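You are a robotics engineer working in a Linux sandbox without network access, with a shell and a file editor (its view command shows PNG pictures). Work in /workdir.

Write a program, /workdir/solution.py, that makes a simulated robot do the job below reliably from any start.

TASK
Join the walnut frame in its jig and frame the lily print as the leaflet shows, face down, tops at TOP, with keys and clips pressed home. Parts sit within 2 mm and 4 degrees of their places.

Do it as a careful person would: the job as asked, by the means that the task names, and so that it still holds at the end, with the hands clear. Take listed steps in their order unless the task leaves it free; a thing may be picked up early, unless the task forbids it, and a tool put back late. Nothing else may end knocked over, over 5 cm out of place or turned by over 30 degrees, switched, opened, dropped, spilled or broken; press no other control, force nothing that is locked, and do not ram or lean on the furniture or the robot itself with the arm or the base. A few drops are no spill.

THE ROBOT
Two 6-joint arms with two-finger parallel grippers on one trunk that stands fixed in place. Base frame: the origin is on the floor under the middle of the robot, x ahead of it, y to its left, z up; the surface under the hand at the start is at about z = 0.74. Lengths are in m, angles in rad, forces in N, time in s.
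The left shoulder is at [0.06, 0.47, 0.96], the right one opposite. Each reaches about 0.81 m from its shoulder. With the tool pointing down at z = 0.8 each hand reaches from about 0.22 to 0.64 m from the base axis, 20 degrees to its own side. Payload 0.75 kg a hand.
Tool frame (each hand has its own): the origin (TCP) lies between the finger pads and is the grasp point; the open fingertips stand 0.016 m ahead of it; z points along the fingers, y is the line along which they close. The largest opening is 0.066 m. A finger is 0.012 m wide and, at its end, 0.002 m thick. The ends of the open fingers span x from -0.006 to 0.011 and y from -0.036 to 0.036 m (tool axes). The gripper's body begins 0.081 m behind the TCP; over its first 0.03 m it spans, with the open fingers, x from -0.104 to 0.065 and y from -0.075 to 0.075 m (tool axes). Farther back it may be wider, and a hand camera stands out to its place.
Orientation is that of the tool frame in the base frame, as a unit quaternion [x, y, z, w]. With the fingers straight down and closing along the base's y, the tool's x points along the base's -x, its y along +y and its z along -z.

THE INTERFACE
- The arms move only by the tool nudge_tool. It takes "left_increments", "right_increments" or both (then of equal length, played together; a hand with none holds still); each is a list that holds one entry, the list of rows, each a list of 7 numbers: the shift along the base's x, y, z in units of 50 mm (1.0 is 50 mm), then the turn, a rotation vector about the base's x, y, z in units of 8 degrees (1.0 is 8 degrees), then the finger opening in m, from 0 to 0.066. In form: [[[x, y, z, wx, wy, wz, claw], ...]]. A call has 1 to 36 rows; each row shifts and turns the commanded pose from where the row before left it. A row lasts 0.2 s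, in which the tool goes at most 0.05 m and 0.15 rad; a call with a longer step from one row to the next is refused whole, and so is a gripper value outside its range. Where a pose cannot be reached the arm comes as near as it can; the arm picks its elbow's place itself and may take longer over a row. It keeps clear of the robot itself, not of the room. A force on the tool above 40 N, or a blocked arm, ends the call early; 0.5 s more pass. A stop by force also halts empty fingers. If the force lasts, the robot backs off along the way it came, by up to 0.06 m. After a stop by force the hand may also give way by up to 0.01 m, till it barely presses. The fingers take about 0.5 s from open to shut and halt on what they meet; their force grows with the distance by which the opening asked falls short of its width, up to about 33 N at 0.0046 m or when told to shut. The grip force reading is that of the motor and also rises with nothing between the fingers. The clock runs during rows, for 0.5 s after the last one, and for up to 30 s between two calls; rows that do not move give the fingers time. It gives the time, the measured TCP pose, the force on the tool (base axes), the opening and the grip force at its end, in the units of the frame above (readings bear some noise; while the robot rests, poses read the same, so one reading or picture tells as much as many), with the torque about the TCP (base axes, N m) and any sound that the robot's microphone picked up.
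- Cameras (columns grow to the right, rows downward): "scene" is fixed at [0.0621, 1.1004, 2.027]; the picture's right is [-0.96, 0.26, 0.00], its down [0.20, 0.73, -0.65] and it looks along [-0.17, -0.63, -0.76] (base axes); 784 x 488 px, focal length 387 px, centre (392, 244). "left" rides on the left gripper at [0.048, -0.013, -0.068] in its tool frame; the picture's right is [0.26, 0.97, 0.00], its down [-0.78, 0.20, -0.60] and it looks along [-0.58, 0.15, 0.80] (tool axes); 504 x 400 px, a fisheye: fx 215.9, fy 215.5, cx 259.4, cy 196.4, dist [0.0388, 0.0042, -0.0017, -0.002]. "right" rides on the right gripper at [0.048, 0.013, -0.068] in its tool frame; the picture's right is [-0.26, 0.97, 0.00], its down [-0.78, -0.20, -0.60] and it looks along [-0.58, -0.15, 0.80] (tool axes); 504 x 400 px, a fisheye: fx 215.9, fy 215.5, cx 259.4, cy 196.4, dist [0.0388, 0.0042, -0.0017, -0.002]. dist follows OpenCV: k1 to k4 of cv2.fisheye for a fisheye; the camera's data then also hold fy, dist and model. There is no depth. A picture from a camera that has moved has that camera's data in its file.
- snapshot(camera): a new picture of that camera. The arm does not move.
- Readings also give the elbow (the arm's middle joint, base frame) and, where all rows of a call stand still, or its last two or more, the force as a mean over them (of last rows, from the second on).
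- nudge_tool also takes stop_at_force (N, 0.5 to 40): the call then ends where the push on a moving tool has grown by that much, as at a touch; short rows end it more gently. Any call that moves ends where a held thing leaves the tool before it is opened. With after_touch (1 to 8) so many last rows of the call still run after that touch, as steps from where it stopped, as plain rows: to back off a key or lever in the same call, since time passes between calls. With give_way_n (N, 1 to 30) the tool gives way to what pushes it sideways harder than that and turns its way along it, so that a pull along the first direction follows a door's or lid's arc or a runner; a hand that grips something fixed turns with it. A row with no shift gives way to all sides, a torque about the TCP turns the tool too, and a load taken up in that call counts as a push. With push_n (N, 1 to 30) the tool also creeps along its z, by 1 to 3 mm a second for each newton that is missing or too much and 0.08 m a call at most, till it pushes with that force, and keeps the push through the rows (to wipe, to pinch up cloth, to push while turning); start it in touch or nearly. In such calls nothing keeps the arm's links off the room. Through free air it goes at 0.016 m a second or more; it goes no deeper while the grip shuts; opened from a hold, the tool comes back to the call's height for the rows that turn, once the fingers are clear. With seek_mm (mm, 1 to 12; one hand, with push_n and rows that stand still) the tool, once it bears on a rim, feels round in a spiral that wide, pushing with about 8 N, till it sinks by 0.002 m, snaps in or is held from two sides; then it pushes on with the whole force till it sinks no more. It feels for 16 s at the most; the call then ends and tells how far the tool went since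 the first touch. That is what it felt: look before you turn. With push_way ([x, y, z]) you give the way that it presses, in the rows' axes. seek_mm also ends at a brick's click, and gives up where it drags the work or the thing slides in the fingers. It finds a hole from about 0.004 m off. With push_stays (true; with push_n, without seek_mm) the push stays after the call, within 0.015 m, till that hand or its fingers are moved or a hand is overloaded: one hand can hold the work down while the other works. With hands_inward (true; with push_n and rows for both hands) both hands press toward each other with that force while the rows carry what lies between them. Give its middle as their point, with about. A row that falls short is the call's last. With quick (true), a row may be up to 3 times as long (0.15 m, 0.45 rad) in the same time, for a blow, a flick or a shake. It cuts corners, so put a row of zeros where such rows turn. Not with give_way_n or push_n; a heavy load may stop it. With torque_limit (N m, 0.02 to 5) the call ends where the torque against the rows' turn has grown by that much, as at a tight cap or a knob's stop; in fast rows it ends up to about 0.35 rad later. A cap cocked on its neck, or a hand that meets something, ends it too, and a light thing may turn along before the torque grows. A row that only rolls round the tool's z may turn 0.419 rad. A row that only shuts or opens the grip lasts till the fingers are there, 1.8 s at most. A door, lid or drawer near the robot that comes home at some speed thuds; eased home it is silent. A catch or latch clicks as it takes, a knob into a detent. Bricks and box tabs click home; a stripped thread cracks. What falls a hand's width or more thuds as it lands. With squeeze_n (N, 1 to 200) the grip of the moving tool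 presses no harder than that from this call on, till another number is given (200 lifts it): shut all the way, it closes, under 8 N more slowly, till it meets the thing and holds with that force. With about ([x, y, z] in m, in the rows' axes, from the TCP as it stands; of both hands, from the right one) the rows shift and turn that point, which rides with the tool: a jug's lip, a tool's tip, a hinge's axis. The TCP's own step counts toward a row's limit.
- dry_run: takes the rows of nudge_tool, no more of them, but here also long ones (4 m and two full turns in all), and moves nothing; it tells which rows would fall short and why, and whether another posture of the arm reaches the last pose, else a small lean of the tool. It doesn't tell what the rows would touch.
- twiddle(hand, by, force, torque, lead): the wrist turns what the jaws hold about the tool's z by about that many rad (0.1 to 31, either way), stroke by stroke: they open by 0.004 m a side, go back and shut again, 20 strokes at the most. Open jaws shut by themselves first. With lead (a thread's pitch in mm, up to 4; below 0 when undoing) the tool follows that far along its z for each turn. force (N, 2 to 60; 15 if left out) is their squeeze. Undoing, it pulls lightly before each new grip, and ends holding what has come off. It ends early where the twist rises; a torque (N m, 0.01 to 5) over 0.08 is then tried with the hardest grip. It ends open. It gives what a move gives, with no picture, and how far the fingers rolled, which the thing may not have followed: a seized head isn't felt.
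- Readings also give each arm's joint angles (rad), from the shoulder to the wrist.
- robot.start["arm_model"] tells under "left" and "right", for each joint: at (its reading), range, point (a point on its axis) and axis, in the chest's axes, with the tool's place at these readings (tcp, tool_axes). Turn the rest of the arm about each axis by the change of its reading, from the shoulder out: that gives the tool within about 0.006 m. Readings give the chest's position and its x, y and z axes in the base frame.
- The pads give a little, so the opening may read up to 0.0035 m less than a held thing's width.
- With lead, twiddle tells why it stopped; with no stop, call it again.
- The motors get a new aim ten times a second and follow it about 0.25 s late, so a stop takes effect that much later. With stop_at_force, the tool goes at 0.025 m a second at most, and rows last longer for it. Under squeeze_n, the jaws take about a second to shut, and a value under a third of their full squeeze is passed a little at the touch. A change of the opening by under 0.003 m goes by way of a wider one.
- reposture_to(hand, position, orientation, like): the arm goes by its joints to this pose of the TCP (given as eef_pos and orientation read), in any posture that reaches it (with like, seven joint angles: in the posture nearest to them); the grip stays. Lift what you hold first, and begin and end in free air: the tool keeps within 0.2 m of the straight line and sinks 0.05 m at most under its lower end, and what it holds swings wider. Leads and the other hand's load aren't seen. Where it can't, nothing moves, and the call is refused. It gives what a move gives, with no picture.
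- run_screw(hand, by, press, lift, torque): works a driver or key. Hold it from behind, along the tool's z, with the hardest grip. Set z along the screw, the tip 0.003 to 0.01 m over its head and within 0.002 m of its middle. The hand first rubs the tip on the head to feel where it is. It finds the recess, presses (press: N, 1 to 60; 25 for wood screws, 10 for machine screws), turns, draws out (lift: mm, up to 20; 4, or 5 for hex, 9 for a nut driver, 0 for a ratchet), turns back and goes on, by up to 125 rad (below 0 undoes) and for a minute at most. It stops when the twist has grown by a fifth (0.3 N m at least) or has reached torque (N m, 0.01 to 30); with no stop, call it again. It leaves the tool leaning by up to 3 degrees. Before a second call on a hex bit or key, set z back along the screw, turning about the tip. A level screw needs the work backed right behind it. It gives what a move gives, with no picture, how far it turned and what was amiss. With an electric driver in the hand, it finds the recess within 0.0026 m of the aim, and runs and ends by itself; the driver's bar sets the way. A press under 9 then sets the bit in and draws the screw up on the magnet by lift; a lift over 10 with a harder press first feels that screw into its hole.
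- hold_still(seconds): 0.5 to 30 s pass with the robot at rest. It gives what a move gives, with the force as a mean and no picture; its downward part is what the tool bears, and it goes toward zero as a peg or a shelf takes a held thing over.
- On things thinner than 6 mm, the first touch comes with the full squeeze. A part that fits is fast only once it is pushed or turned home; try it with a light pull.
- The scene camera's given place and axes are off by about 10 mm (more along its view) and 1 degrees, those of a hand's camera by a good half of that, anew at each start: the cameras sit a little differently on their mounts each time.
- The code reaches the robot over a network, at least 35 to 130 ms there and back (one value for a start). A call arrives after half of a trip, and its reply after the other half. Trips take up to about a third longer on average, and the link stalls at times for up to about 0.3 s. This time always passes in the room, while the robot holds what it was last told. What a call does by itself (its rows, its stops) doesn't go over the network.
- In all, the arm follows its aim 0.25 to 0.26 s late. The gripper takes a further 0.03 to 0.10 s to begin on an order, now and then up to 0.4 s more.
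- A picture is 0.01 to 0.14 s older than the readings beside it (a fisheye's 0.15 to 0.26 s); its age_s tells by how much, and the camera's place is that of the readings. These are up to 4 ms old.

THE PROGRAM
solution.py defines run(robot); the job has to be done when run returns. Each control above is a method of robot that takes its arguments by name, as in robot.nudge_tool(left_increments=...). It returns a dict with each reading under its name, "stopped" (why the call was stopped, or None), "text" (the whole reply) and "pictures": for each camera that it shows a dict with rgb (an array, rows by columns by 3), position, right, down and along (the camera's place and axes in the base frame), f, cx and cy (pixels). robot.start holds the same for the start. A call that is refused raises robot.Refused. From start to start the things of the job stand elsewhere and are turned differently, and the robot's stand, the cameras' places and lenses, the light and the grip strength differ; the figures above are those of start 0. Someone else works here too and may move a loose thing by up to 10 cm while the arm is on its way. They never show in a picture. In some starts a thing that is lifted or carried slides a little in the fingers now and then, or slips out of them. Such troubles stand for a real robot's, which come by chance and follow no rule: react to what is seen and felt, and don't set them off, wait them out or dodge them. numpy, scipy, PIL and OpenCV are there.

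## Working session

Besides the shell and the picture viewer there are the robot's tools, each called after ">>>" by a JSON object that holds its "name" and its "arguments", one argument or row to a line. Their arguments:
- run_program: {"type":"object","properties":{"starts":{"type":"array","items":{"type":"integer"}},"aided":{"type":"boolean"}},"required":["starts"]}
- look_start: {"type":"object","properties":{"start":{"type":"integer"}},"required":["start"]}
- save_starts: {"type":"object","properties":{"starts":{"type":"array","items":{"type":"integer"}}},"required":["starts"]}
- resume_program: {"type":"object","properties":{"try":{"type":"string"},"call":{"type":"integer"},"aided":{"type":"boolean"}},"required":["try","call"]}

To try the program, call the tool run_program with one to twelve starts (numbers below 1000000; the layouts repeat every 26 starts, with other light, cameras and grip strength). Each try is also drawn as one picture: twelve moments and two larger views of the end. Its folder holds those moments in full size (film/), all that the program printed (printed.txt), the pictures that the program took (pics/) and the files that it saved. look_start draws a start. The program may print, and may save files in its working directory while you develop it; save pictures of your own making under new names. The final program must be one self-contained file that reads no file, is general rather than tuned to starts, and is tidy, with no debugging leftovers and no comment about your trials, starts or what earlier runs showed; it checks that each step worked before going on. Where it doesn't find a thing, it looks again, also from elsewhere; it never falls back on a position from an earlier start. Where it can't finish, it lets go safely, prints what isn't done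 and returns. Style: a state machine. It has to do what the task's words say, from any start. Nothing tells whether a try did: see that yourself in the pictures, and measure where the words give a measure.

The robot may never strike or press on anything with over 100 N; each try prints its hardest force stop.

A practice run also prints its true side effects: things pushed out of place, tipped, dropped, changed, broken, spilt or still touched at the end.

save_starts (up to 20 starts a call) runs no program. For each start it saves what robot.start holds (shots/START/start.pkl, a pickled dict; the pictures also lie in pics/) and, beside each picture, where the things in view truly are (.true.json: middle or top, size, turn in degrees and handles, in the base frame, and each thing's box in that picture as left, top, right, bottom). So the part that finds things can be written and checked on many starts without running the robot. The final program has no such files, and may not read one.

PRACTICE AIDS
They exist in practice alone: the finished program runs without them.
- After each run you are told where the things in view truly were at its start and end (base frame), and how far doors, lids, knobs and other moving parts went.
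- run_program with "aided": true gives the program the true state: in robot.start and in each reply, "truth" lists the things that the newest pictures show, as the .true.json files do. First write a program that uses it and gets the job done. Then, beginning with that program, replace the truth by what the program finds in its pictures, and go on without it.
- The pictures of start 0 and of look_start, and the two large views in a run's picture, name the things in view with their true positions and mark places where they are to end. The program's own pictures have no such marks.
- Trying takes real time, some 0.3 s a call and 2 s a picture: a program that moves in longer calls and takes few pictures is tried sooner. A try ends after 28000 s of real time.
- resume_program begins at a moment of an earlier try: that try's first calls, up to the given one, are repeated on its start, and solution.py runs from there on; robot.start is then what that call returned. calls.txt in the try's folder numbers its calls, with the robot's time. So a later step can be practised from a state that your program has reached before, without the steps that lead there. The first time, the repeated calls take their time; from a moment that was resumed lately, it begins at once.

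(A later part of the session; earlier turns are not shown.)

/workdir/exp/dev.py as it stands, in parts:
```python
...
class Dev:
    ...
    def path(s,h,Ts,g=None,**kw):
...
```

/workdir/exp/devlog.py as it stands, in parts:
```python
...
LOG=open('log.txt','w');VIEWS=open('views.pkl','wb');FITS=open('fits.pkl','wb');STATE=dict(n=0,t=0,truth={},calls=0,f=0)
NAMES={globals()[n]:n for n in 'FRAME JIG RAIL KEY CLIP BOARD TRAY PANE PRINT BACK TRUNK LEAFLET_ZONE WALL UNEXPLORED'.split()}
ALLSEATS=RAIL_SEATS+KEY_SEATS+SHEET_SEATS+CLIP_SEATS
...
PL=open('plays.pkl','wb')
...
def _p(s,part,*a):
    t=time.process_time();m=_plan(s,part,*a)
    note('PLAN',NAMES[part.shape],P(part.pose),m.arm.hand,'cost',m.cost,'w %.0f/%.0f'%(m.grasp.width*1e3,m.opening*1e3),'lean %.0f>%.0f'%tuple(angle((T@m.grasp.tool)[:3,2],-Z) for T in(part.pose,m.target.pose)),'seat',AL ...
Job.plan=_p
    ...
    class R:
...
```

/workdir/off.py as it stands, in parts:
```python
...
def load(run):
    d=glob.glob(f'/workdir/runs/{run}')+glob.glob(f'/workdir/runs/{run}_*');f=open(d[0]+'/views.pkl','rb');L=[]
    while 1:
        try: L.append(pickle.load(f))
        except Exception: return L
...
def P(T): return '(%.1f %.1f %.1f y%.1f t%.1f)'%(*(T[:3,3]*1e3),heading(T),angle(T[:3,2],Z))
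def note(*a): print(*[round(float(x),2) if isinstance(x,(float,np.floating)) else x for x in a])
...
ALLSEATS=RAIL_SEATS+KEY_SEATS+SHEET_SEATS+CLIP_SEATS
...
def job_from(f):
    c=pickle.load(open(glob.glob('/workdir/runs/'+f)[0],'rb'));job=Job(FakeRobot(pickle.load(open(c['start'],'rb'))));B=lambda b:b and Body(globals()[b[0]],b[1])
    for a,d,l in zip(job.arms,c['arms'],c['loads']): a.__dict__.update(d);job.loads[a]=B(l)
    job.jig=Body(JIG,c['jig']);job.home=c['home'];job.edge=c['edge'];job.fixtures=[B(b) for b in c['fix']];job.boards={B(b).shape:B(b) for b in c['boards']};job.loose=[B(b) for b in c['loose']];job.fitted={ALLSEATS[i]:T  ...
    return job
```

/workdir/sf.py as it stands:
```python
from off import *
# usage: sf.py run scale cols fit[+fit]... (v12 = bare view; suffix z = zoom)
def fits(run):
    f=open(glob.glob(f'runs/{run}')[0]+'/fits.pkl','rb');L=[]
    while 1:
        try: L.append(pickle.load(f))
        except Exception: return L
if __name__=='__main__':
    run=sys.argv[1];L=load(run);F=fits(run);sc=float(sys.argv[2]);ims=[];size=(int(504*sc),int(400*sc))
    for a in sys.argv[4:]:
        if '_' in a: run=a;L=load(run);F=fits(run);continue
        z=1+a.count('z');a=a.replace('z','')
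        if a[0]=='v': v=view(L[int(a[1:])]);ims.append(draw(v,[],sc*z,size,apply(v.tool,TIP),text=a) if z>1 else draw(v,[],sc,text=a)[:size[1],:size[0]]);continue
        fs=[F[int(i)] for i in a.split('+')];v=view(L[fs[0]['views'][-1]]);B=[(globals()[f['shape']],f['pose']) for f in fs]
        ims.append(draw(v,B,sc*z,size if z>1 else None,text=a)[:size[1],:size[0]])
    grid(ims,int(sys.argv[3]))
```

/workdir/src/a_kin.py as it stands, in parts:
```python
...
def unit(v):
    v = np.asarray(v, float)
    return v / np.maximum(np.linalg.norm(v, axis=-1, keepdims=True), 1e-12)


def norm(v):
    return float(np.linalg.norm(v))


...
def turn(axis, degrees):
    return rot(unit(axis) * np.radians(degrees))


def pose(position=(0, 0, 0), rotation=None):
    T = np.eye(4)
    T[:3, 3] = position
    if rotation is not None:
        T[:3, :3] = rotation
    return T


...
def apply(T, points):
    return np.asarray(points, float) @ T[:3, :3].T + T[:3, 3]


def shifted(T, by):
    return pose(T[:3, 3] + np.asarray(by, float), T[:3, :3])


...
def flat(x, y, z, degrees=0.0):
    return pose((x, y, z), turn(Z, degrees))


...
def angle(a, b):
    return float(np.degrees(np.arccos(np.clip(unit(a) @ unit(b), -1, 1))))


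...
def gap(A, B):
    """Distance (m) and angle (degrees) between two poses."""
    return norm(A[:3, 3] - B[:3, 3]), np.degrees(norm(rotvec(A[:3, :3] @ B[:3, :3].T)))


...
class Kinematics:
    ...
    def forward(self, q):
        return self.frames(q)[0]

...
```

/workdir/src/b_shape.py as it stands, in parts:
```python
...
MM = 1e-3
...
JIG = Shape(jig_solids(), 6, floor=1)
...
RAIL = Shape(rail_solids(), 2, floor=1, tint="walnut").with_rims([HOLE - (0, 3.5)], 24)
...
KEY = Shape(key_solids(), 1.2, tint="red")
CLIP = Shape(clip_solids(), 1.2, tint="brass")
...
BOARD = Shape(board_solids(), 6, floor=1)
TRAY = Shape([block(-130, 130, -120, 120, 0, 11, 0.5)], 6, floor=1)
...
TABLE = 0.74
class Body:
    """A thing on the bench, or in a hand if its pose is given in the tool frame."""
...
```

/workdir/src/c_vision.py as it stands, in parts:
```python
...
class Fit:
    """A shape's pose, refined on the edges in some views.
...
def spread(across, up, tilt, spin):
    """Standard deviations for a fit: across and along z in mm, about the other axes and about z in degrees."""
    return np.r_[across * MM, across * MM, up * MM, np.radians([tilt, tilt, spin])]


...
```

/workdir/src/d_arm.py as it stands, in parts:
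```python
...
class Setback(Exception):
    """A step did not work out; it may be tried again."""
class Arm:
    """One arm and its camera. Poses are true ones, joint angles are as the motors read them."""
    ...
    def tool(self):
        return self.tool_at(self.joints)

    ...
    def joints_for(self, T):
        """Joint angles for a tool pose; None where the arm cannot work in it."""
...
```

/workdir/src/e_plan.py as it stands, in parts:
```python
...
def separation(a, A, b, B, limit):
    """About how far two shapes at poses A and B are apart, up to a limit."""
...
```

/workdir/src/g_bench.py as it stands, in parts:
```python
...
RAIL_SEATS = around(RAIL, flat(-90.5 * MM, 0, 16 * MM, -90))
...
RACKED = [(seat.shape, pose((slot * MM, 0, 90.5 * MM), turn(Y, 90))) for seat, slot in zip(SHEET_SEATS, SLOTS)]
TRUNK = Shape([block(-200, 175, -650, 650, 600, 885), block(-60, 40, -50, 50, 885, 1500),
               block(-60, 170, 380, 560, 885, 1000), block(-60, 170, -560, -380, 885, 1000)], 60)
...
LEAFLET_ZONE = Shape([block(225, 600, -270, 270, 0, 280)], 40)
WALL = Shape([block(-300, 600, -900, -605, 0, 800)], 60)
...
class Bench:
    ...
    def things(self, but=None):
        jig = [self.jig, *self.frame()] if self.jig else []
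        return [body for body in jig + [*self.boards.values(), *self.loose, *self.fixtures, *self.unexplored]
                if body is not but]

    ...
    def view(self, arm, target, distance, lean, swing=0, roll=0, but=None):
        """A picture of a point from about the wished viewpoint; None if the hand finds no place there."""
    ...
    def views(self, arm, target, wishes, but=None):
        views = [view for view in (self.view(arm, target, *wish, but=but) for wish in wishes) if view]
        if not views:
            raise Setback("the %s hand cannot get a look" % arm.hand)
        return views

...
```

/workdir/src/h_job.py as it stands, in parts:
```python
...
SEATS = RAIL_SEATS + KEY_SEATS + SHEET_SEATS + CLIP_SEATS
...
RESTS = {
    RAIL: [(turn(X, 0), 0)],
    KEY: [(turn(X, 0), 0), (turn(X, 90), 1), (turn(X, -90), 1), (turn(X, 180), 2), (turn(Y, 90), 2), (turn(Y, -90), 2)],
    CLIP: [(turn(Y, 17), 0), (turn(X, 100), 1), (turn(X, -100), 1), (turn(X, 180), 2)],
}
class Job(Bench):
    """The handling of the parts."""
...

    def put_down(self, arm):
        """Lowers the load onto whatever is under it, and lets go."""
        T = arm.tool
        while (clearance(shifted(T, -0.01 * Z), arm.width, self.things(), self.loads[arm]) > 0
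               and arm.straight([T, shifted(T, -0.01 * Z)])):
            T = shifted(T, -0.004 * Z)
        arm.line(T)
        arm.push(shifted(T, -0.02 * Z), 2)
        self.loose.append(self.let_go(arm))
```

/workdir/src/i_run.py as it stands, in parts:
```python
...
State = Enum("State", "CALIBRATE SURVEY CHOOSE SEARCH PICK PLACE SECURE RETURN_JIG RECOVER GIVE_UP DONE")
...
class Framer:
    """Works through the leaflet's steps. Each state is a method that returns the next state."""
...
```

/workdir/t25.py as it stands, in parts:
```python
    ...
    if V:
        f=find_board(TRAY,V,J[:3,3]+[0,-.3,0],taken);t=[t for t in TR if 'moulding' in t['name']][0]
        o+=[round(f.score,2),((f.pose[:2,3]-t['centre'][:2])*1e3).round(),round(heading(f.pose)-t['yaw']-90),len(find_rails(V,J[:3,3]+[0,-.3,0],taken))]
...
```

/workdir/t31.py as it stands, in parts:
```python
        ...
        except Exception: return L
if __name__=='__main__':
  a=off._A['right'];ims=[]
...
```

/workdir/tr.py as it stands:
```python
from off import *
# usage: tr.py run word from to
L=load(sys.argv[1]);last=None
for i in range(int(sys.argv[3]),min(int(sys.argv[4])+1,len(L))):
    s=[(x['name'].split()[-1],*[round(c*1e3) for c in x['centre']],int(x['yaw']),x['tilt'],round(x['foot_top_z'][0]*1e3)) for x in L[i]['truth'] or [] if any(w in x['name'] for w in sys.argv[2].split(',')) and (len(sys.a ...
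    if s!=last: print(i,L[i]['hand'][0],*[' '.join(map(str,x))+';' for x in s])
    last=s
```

View /workdir/v/a.png

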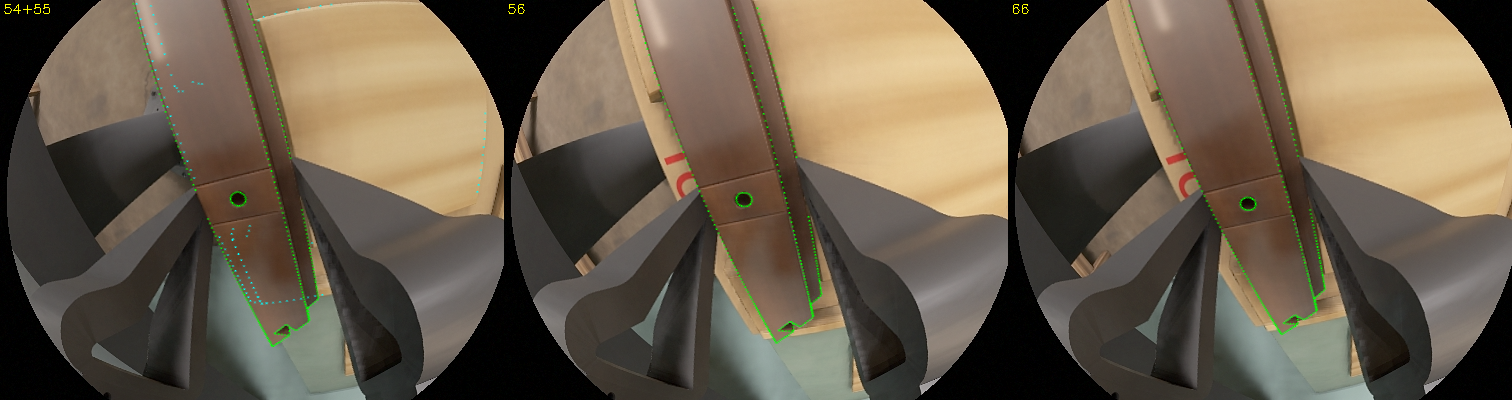

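```bash
cd /workdir && cat > t46.py <<'EOF'
from sf import *
for s in (0,2,3,4,9,20):
    run=f'028_start{s}';L=load(run);F=fits(run);out=[]
    for a,b in zip(F,F[1:]):
        if a['who']=='track_load' and a['shape']=='RAIL' and b['who']=='track_jig' and len(b['views'])==2:
            e=L[a['views'][0]];v=view(e);tr=e['truth']
            J=[x for x in tr if 'jig' in x['name']];R=min((x for x in tr if 'rail' in x['name']),key=lambda x:-x['centre'][2])
            if not J: continue
            err=(apply(a['pose'],RAIL.middle)-apply(b['pose'],(0,0,.014)))-(np.array(R['centre'])-J[0]['centre'])
            ax=unit(v.tool[:3,0]*(1,1,0));k=np.argmin([norm((b['pose']@S.pose-a['pose'])[:2,3]) for S in RAIL_SEATS])
            H=[Body(globals()[n],T) for n,T in b['hiders']];V=[view(L[i]) for i in b['views']]
            g=Fit(JIG,b['pose'],V,spread(10,3,1e-3,4),(3,2,1.5,1.5),H);e2=err-(g.pose-b['pose'])[:3,3]
            out.append('s%d %.1f %.1f %.1f>%.1f %.1f %.1f'%(k,*[x*1e3 for E in (err,e2) for x in(E@ax,E@np.cross(Z,ax),E[2])]))
    print(s,' | '.join(out))
EOF
python3 t46.py; python3 tr.py 028_start3 rail,jig 46 50 j | cut -c1-150;  python3 tr.py 028_start9 rail,jig 46 50 j | cut -c1-150
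```

```text
0 s0 -2.7 1.5 0.3>-2.5 0.4 -1.0 | s0 -2.4 1.1 1.1>-2.2 0.1 -0.0 | s0 -1.6 0.9 1.2>-1.6 0.1 0.3 | s1 -1.2 1.4 1.9>-1.5 1.7 2.7 | s2 -1.5 0.0 -0.3>-1.5 0.1 -0.4 | s3 0.0 -1.9 0.1>0.0 -1.9 -0.3
2 s0 -2.3 -0.0 1.3>-2.4 -0.6 0.4 | s0 -2.9 0.6 0.7>-3.0 -0.1 -0.5 | s1 -2.6 -1.0 -0.4>-2.6 -1.1 -0.6 | s2 0.2 -0.8 -0.6>0.2 -0.8 -0.8
3 s0 -1.9 0.9 -0.1>-2.2 -0.5 -1.9 | s0 -1.2 0.5 1.2>-1.9 -0.9 -0.4 | s1 -2.1 2.1 0.3>-1.4 0.3 -1.1 | s2 -0.6 1.0 0.0>-0.5 1.1 -0.2 | s3 0.7 0.6 1.2>0.5 -0.5 0.1
4 s0 -0.7 -0.1 0.4>-0.6 -0.6 -0.9 | s0 -1.2 0.3 0.3>-1.2 0.1 -0.7 | s0 -1.5 0.5 0.1>-1.4 0.0 -1.0 | s0 -1.8 -0.1 0.7>-2.0 -0.7 -0.6 | s0 -2.0 -0.5 0.3>-2.1 -1.1 -1.2 | s1 -1.2 0.8 -1.5>-1.2 0.6 -2.7 | s2 -3.3 -1.4 -0.0>-3.2 -1.1 -0.9 | s2 -0.3 -1.1 0.7>-0.3 -0.8 -0.0 | s3 1.0 1.1 0.2>0.8 0.6 -0.5
9 s0 -1.8 0.2 0.2>-2.0 0.7 0.6 | s0 -2.5 -0.5 0.1>-2.1 -1.7 -1.1 | s1 -2.9 -1.1 0.1>-2.0 -2.7 -2.8 | s2 -0.1 -0.8 -0.5>-0.2 -1.2 0.9
20 s0 -2.3 0.6 0.3>-2.2 0.2 -0.2 | s0 -2.7 0.5 0.1>-2.6 -0.1 -0.6 | s1 -0.6 -0.6 -0.1>-1.0 -0.3 1.2
46 r rail 326 -69 769 -92 0 757; rail 419 19 769 178 0 757;
47 r rail 326 -69 769 -92 0 757; rail 419 19 769 178 0 757; rail 509 -70 851 88 1 836; jig 416 -71 755 -92 0 740;
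48 r rail 326 -69 769 -92 0 757; rail 419 19 769 178 0 757; rail 507 -74 803 88 1 790; jig 416 -71 755 -92 0 740;
49 r rail 326 -69 769 -92 0 757; rail 419 19 769 178 0 757; rail 507 -74 770 88 1 757; jig 416 -71 755 -92 0 740;
50 r rail 325 -69 769 -92 0 757; rail 418 19 769 178 0 757; rail 506 -74 769 88 0 757; jig 415 -71 755 -92 0 740;
46 r rail 338 -63 769 -91 0 757; rail 431 26 769 179 0 757;
47 r rail 338 -63 769 -91 0 757; rail 520 -68 847 88 1 835; rail 431 26 769 179 0 757; jig 429 -65 755 -91 0 740;
48 r rail 338 -63 769 -91 0 757; rail 518 -70 806 89 1 794; rail 431 26 769 179 0 757; jig 429 -65 755 -91 0 740;
49 r rail 338 -63 769 -91 0 757; rail 518 -68 771 88 2 756; rail 430 26 769 179 0 757; jig 429 -65 755 -91 0 740;
50 r rail 338 -63 769 -91 0 757; rail 519 -68 769 89 0 757; rail 430 26 769 179 0 757; jig 429 -65 755 -91 0 740;
```

```bash
cd /workdir && cat > mock.py <<'EOF'
from off import *
import traceback
NAMES={globals()[n]:n for n in 'FRAME JIG RAIL KEY CLIP BOARD TRAY PANE PRINT BACK TRUNK LEAFLET_ZONE WALL'.split()}
def truths(n):
    f=f'/workdir/shots/{n}/all.json'
    if os.path.exists(f): return json.load(open(f))
    out=[];S=[json.load(open(g)) for g in glob.glob(f'/workdir/shots/{n}/pics/*.true.json')]
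    for d in sorted(glob.glob(f'/workdir/runs/*_start{n}/views.pkl')):
        L=load(d.split('/')[-2]);S+=[e['truth'] for e in L if e.get('truth') and e['t']<125]
    for d in S:
        for x in (d.get('things',d) if isinstance(d,dict) else d):
            if not any(y['name']==x['name'] and (norm(np.subtract(y['centre'],x['centre']))<.012 or x['name'].split()[-1] not in('rail','key','clip')) for y in out): out.append(x)
    json.dump(out,open(f,'w'));return out
CLOCK=[0];VERB=[0]
def say(*a):
    if VERB[0]: note('%4.0f'%CLOCK[0],*a)
def _follow(s,path,speed):
    P_=[s.model.forward(q) for q in path];CLOCK[0]+=1.3+sum(max(gap(a,b)[0]/speed,np.radians(gap(a,b)[1])/.65) for a,b in zip(P_,P_[1:]));s.joints=np.array(path[-1])
def _to(s,T,*a,**k):
    q=s.joints_for(T);CLOCK[0]+=2
    if q is not None: s.joints=q
    return True
def _push(s,T,force,**k):
    w=sys._getframe(1).f_code.co_name;_to(s,shifted(T,Z*{'touch':.012,'put_down':.02}.get(w,max(0,(s.tool-T)[2,3]))));return 0
def _open(s,o):
    s.opening=s.width=o;l=sys._getframe(1).f_locals
    if o==0 and 'grasp' in l: s.width=l['grasp'].width
_f0=_follow
def _follow2(s,*a):
    if s.opening or sys._getframe(2).f_code.co_name=='go' and sys._getframe(3).f_code.co_name=='touch': s.width=s.opening
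    _f0(s,*a)
class V:
    def __init__(s,a): s.arm=a;s.tool=a.tool;s.camera=a.tool@a.mount
    def overlap(s,*a): return 1
    def compare(s,*a): pass
class Fit_:
    def __init__(s,shape,guess,*a,**k): s.pose=guess;s.score=.9;s.count=100
Arm.follow=_follow2;Arm.settle=Arm.feel_in=_to;Arm.push=_push;Arm.set_opening=_open;Arm.reset_aim=Arm.play=lambda *a:None;Arm.look=lambda s:V(s);Arm.drag=lambda s,by:_to(s,shifted(s.tool,by))
import off
off.Fit=Fit_;off.fit_rail=lambda g,*a:Fit_(0,g)
off.find_small_part=lambda *a:[Fit_(0,sys._getframe(1).f_locals['part'].pose)]
SB=[]
def _sb(s,m): Exception.__init__(s,m);SB.append(m+' '+'/'.join(sys._getframe(i).f_code.co_name for i in(1,2,3)));say('SETBACK',SB[-1])
Setback.__init__=_sb
_plan=Job.plan;PL=[]
def _p(s,part,*a):
    t=time.process_time()
    try: m=_plan(s,part,*a)
    except Setback: SB[-1]+=' '+NAMES[part.shape]+P(part.pose);raise
    PL.append(NAMES[part.shape][0].lower()+('%.0f'%m.cost if m.target.seat else '.'))
    say('PLAN',NAMES[part.shape],P(part.pose),m.arm.hand,'cost',m.cost,'w %.0f/%.0f'%(m.grasp.width*1e3,m.opening*1e3),'lean %.0f>%.0f'%tuple(angle((T@m.grasp.tool)[:3,2],-Z) for T in(part.pose,m.target.pose)),'seat',ALLSEATS.index(m.target.seat) if m.target.seat else P(m.target.pose),'%.1fs'%(time.process_time()-t));return m
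Job.plan=_p
def world(n,seed=0):
    rng=np.random.default_rng(seed);job=job_from('028_start%d/ck_0.pkl'%(0,2,3,4,9,20)[(n+seed)%6]);T_=truths(n);get=lambda w:[x for x in T_ if w in x['name']]
    pane=get('pane')[0];J=get('jig');B=flat(*pane['centre'][:2],TABLE,pane['yaw']+90)@pose(-2*MM*X)
    jig=flat(*J[0]['centre'][:2],TABLE,J[0]['yaw']+90) if J else flat(round(B[0,3]/.05)*.05,B[1,3]-.315,TABLE)
    job.jig=Body(JIG,jig);job.home=jig;job.edge=jig[0,3]-.22;job.fixtures=job.fixtures[:1]+[Body(z,pose(jig[:3,3])) for z in(LEAFLET_ZONE,WALL)]
    job.boards={BOARD:Body(BOARD,B)}
    for x in get('moulding'): job.boards[TRAY]=Body(TRAY,flat(*x['centre'][:2],TABLE,x['yaw']+90))
    job.loose=[Body(s,B@at) for s,at in RACKED]
    for w,S,dy in(('rail',RAIL,0),('key',KEY,-135),('clip',CLIP,90)):
        for x in get(w)[:4]:
            best=None
            for phi in (range(0,360,10) if x['tilt'] else [0]):
              for yaw in (range(0,360,30) if x['tilt']>40 else [x['yaw']+dy]):
                R=turn(Z,yaw)@turn(turn(Z,phi)@X,x['tilt']);v=S.vertices@R.T;T=pose(np.array(x['centre'])-R@S.middle,R);T[2,3]=max(x['foot_top_z'][0],TABLE)-v[:,2].min()
                e=abs(np.ptp(v[:,2])-np.ptp(x['foot_top_z']))+max(0,-min(separation(S,T,*b,MM) for b in job.things()))+rng.random()*3e-4
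                if S is CLIP and x['tilt'] in(17,100): e+=.01*min(angle(R[2],r[2]) for r,_ in RESTS[CLIP])
                if best is None or e<best[0]: best=e,T
            job.loose.append(Body(S,best[1]))
        for k in range(4-len(get(w))): job.loose.append(Body(S,B@flat(-.0668,-.075+.05*k,.0195,0)))
    rng.shuffle(job.loose);return job
def go(n,seed=0,todo=None):
    job=world(n,seed);CLOCK[0]=0;SB.clear();PL.clear();t=time.time()
    class R: Refused=KeyError
    f=Framer(R,job);f.troubles=(Setback,);f.calibrated=list(job.arms)
    off.print=lambda *a:None
    if todo: SEATS[:]=[s for s in ALLSEATS if s.shape in todo]
    try: f.run(State.CHOOSE)
    except Exception: print(traceback.format_exc()[-600:])
    print(n,'done',len(f.secured),'%.0fs cpu %.0f'%(CLOCK[0],time.time()-t),''.join(PL),dict(Counter(SB)) or '',flush=True);return job,f
if __name__=='__main__':
    VERB[0]='v' in sys.argv;off.PATIENCE=8
    for a in sys.argv[1:]:
        if a!='v': go(int(a)%26,int(a)//26)
EOF
python3 mock.py 9 v 2>&1 | cut -c1-160 | head -12; python3 -c "
from mock import *
print([(n,''.join(str(sum(w in x['name'] for x in truths(n))) for w in('rail','key','clip','jig','mould'))) for n in range(26)])"
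```

```text
9 done 3 194s cpu 5 r0r.r2r1 {'the right arm finds no way _sb/go/pick': 1, 'there is no way to take hold of a part _sb/plan/_p RAIL(514.4 -242.3 746.6 y175.0 t2
[(0, '44411'), (1, '44411'), (2, '44411'), (3, '44411'), (4, '44411'), (5, '44400'), (6, '44411'), (7, '44411'), (8, '44411'), (9, '44411'), (10, '44410'), (11, '44411'), (12, '44400'), (13, '44411'), (14, '44400'), (15, '44400'), (16, '44400'), (17, '44311'), (18, '44411'), (19, '44400'), (20, '44411'), (21, '44400'), (22, '44410'), (23, '44410'), (24, '44411'), (25, '44211')]
```

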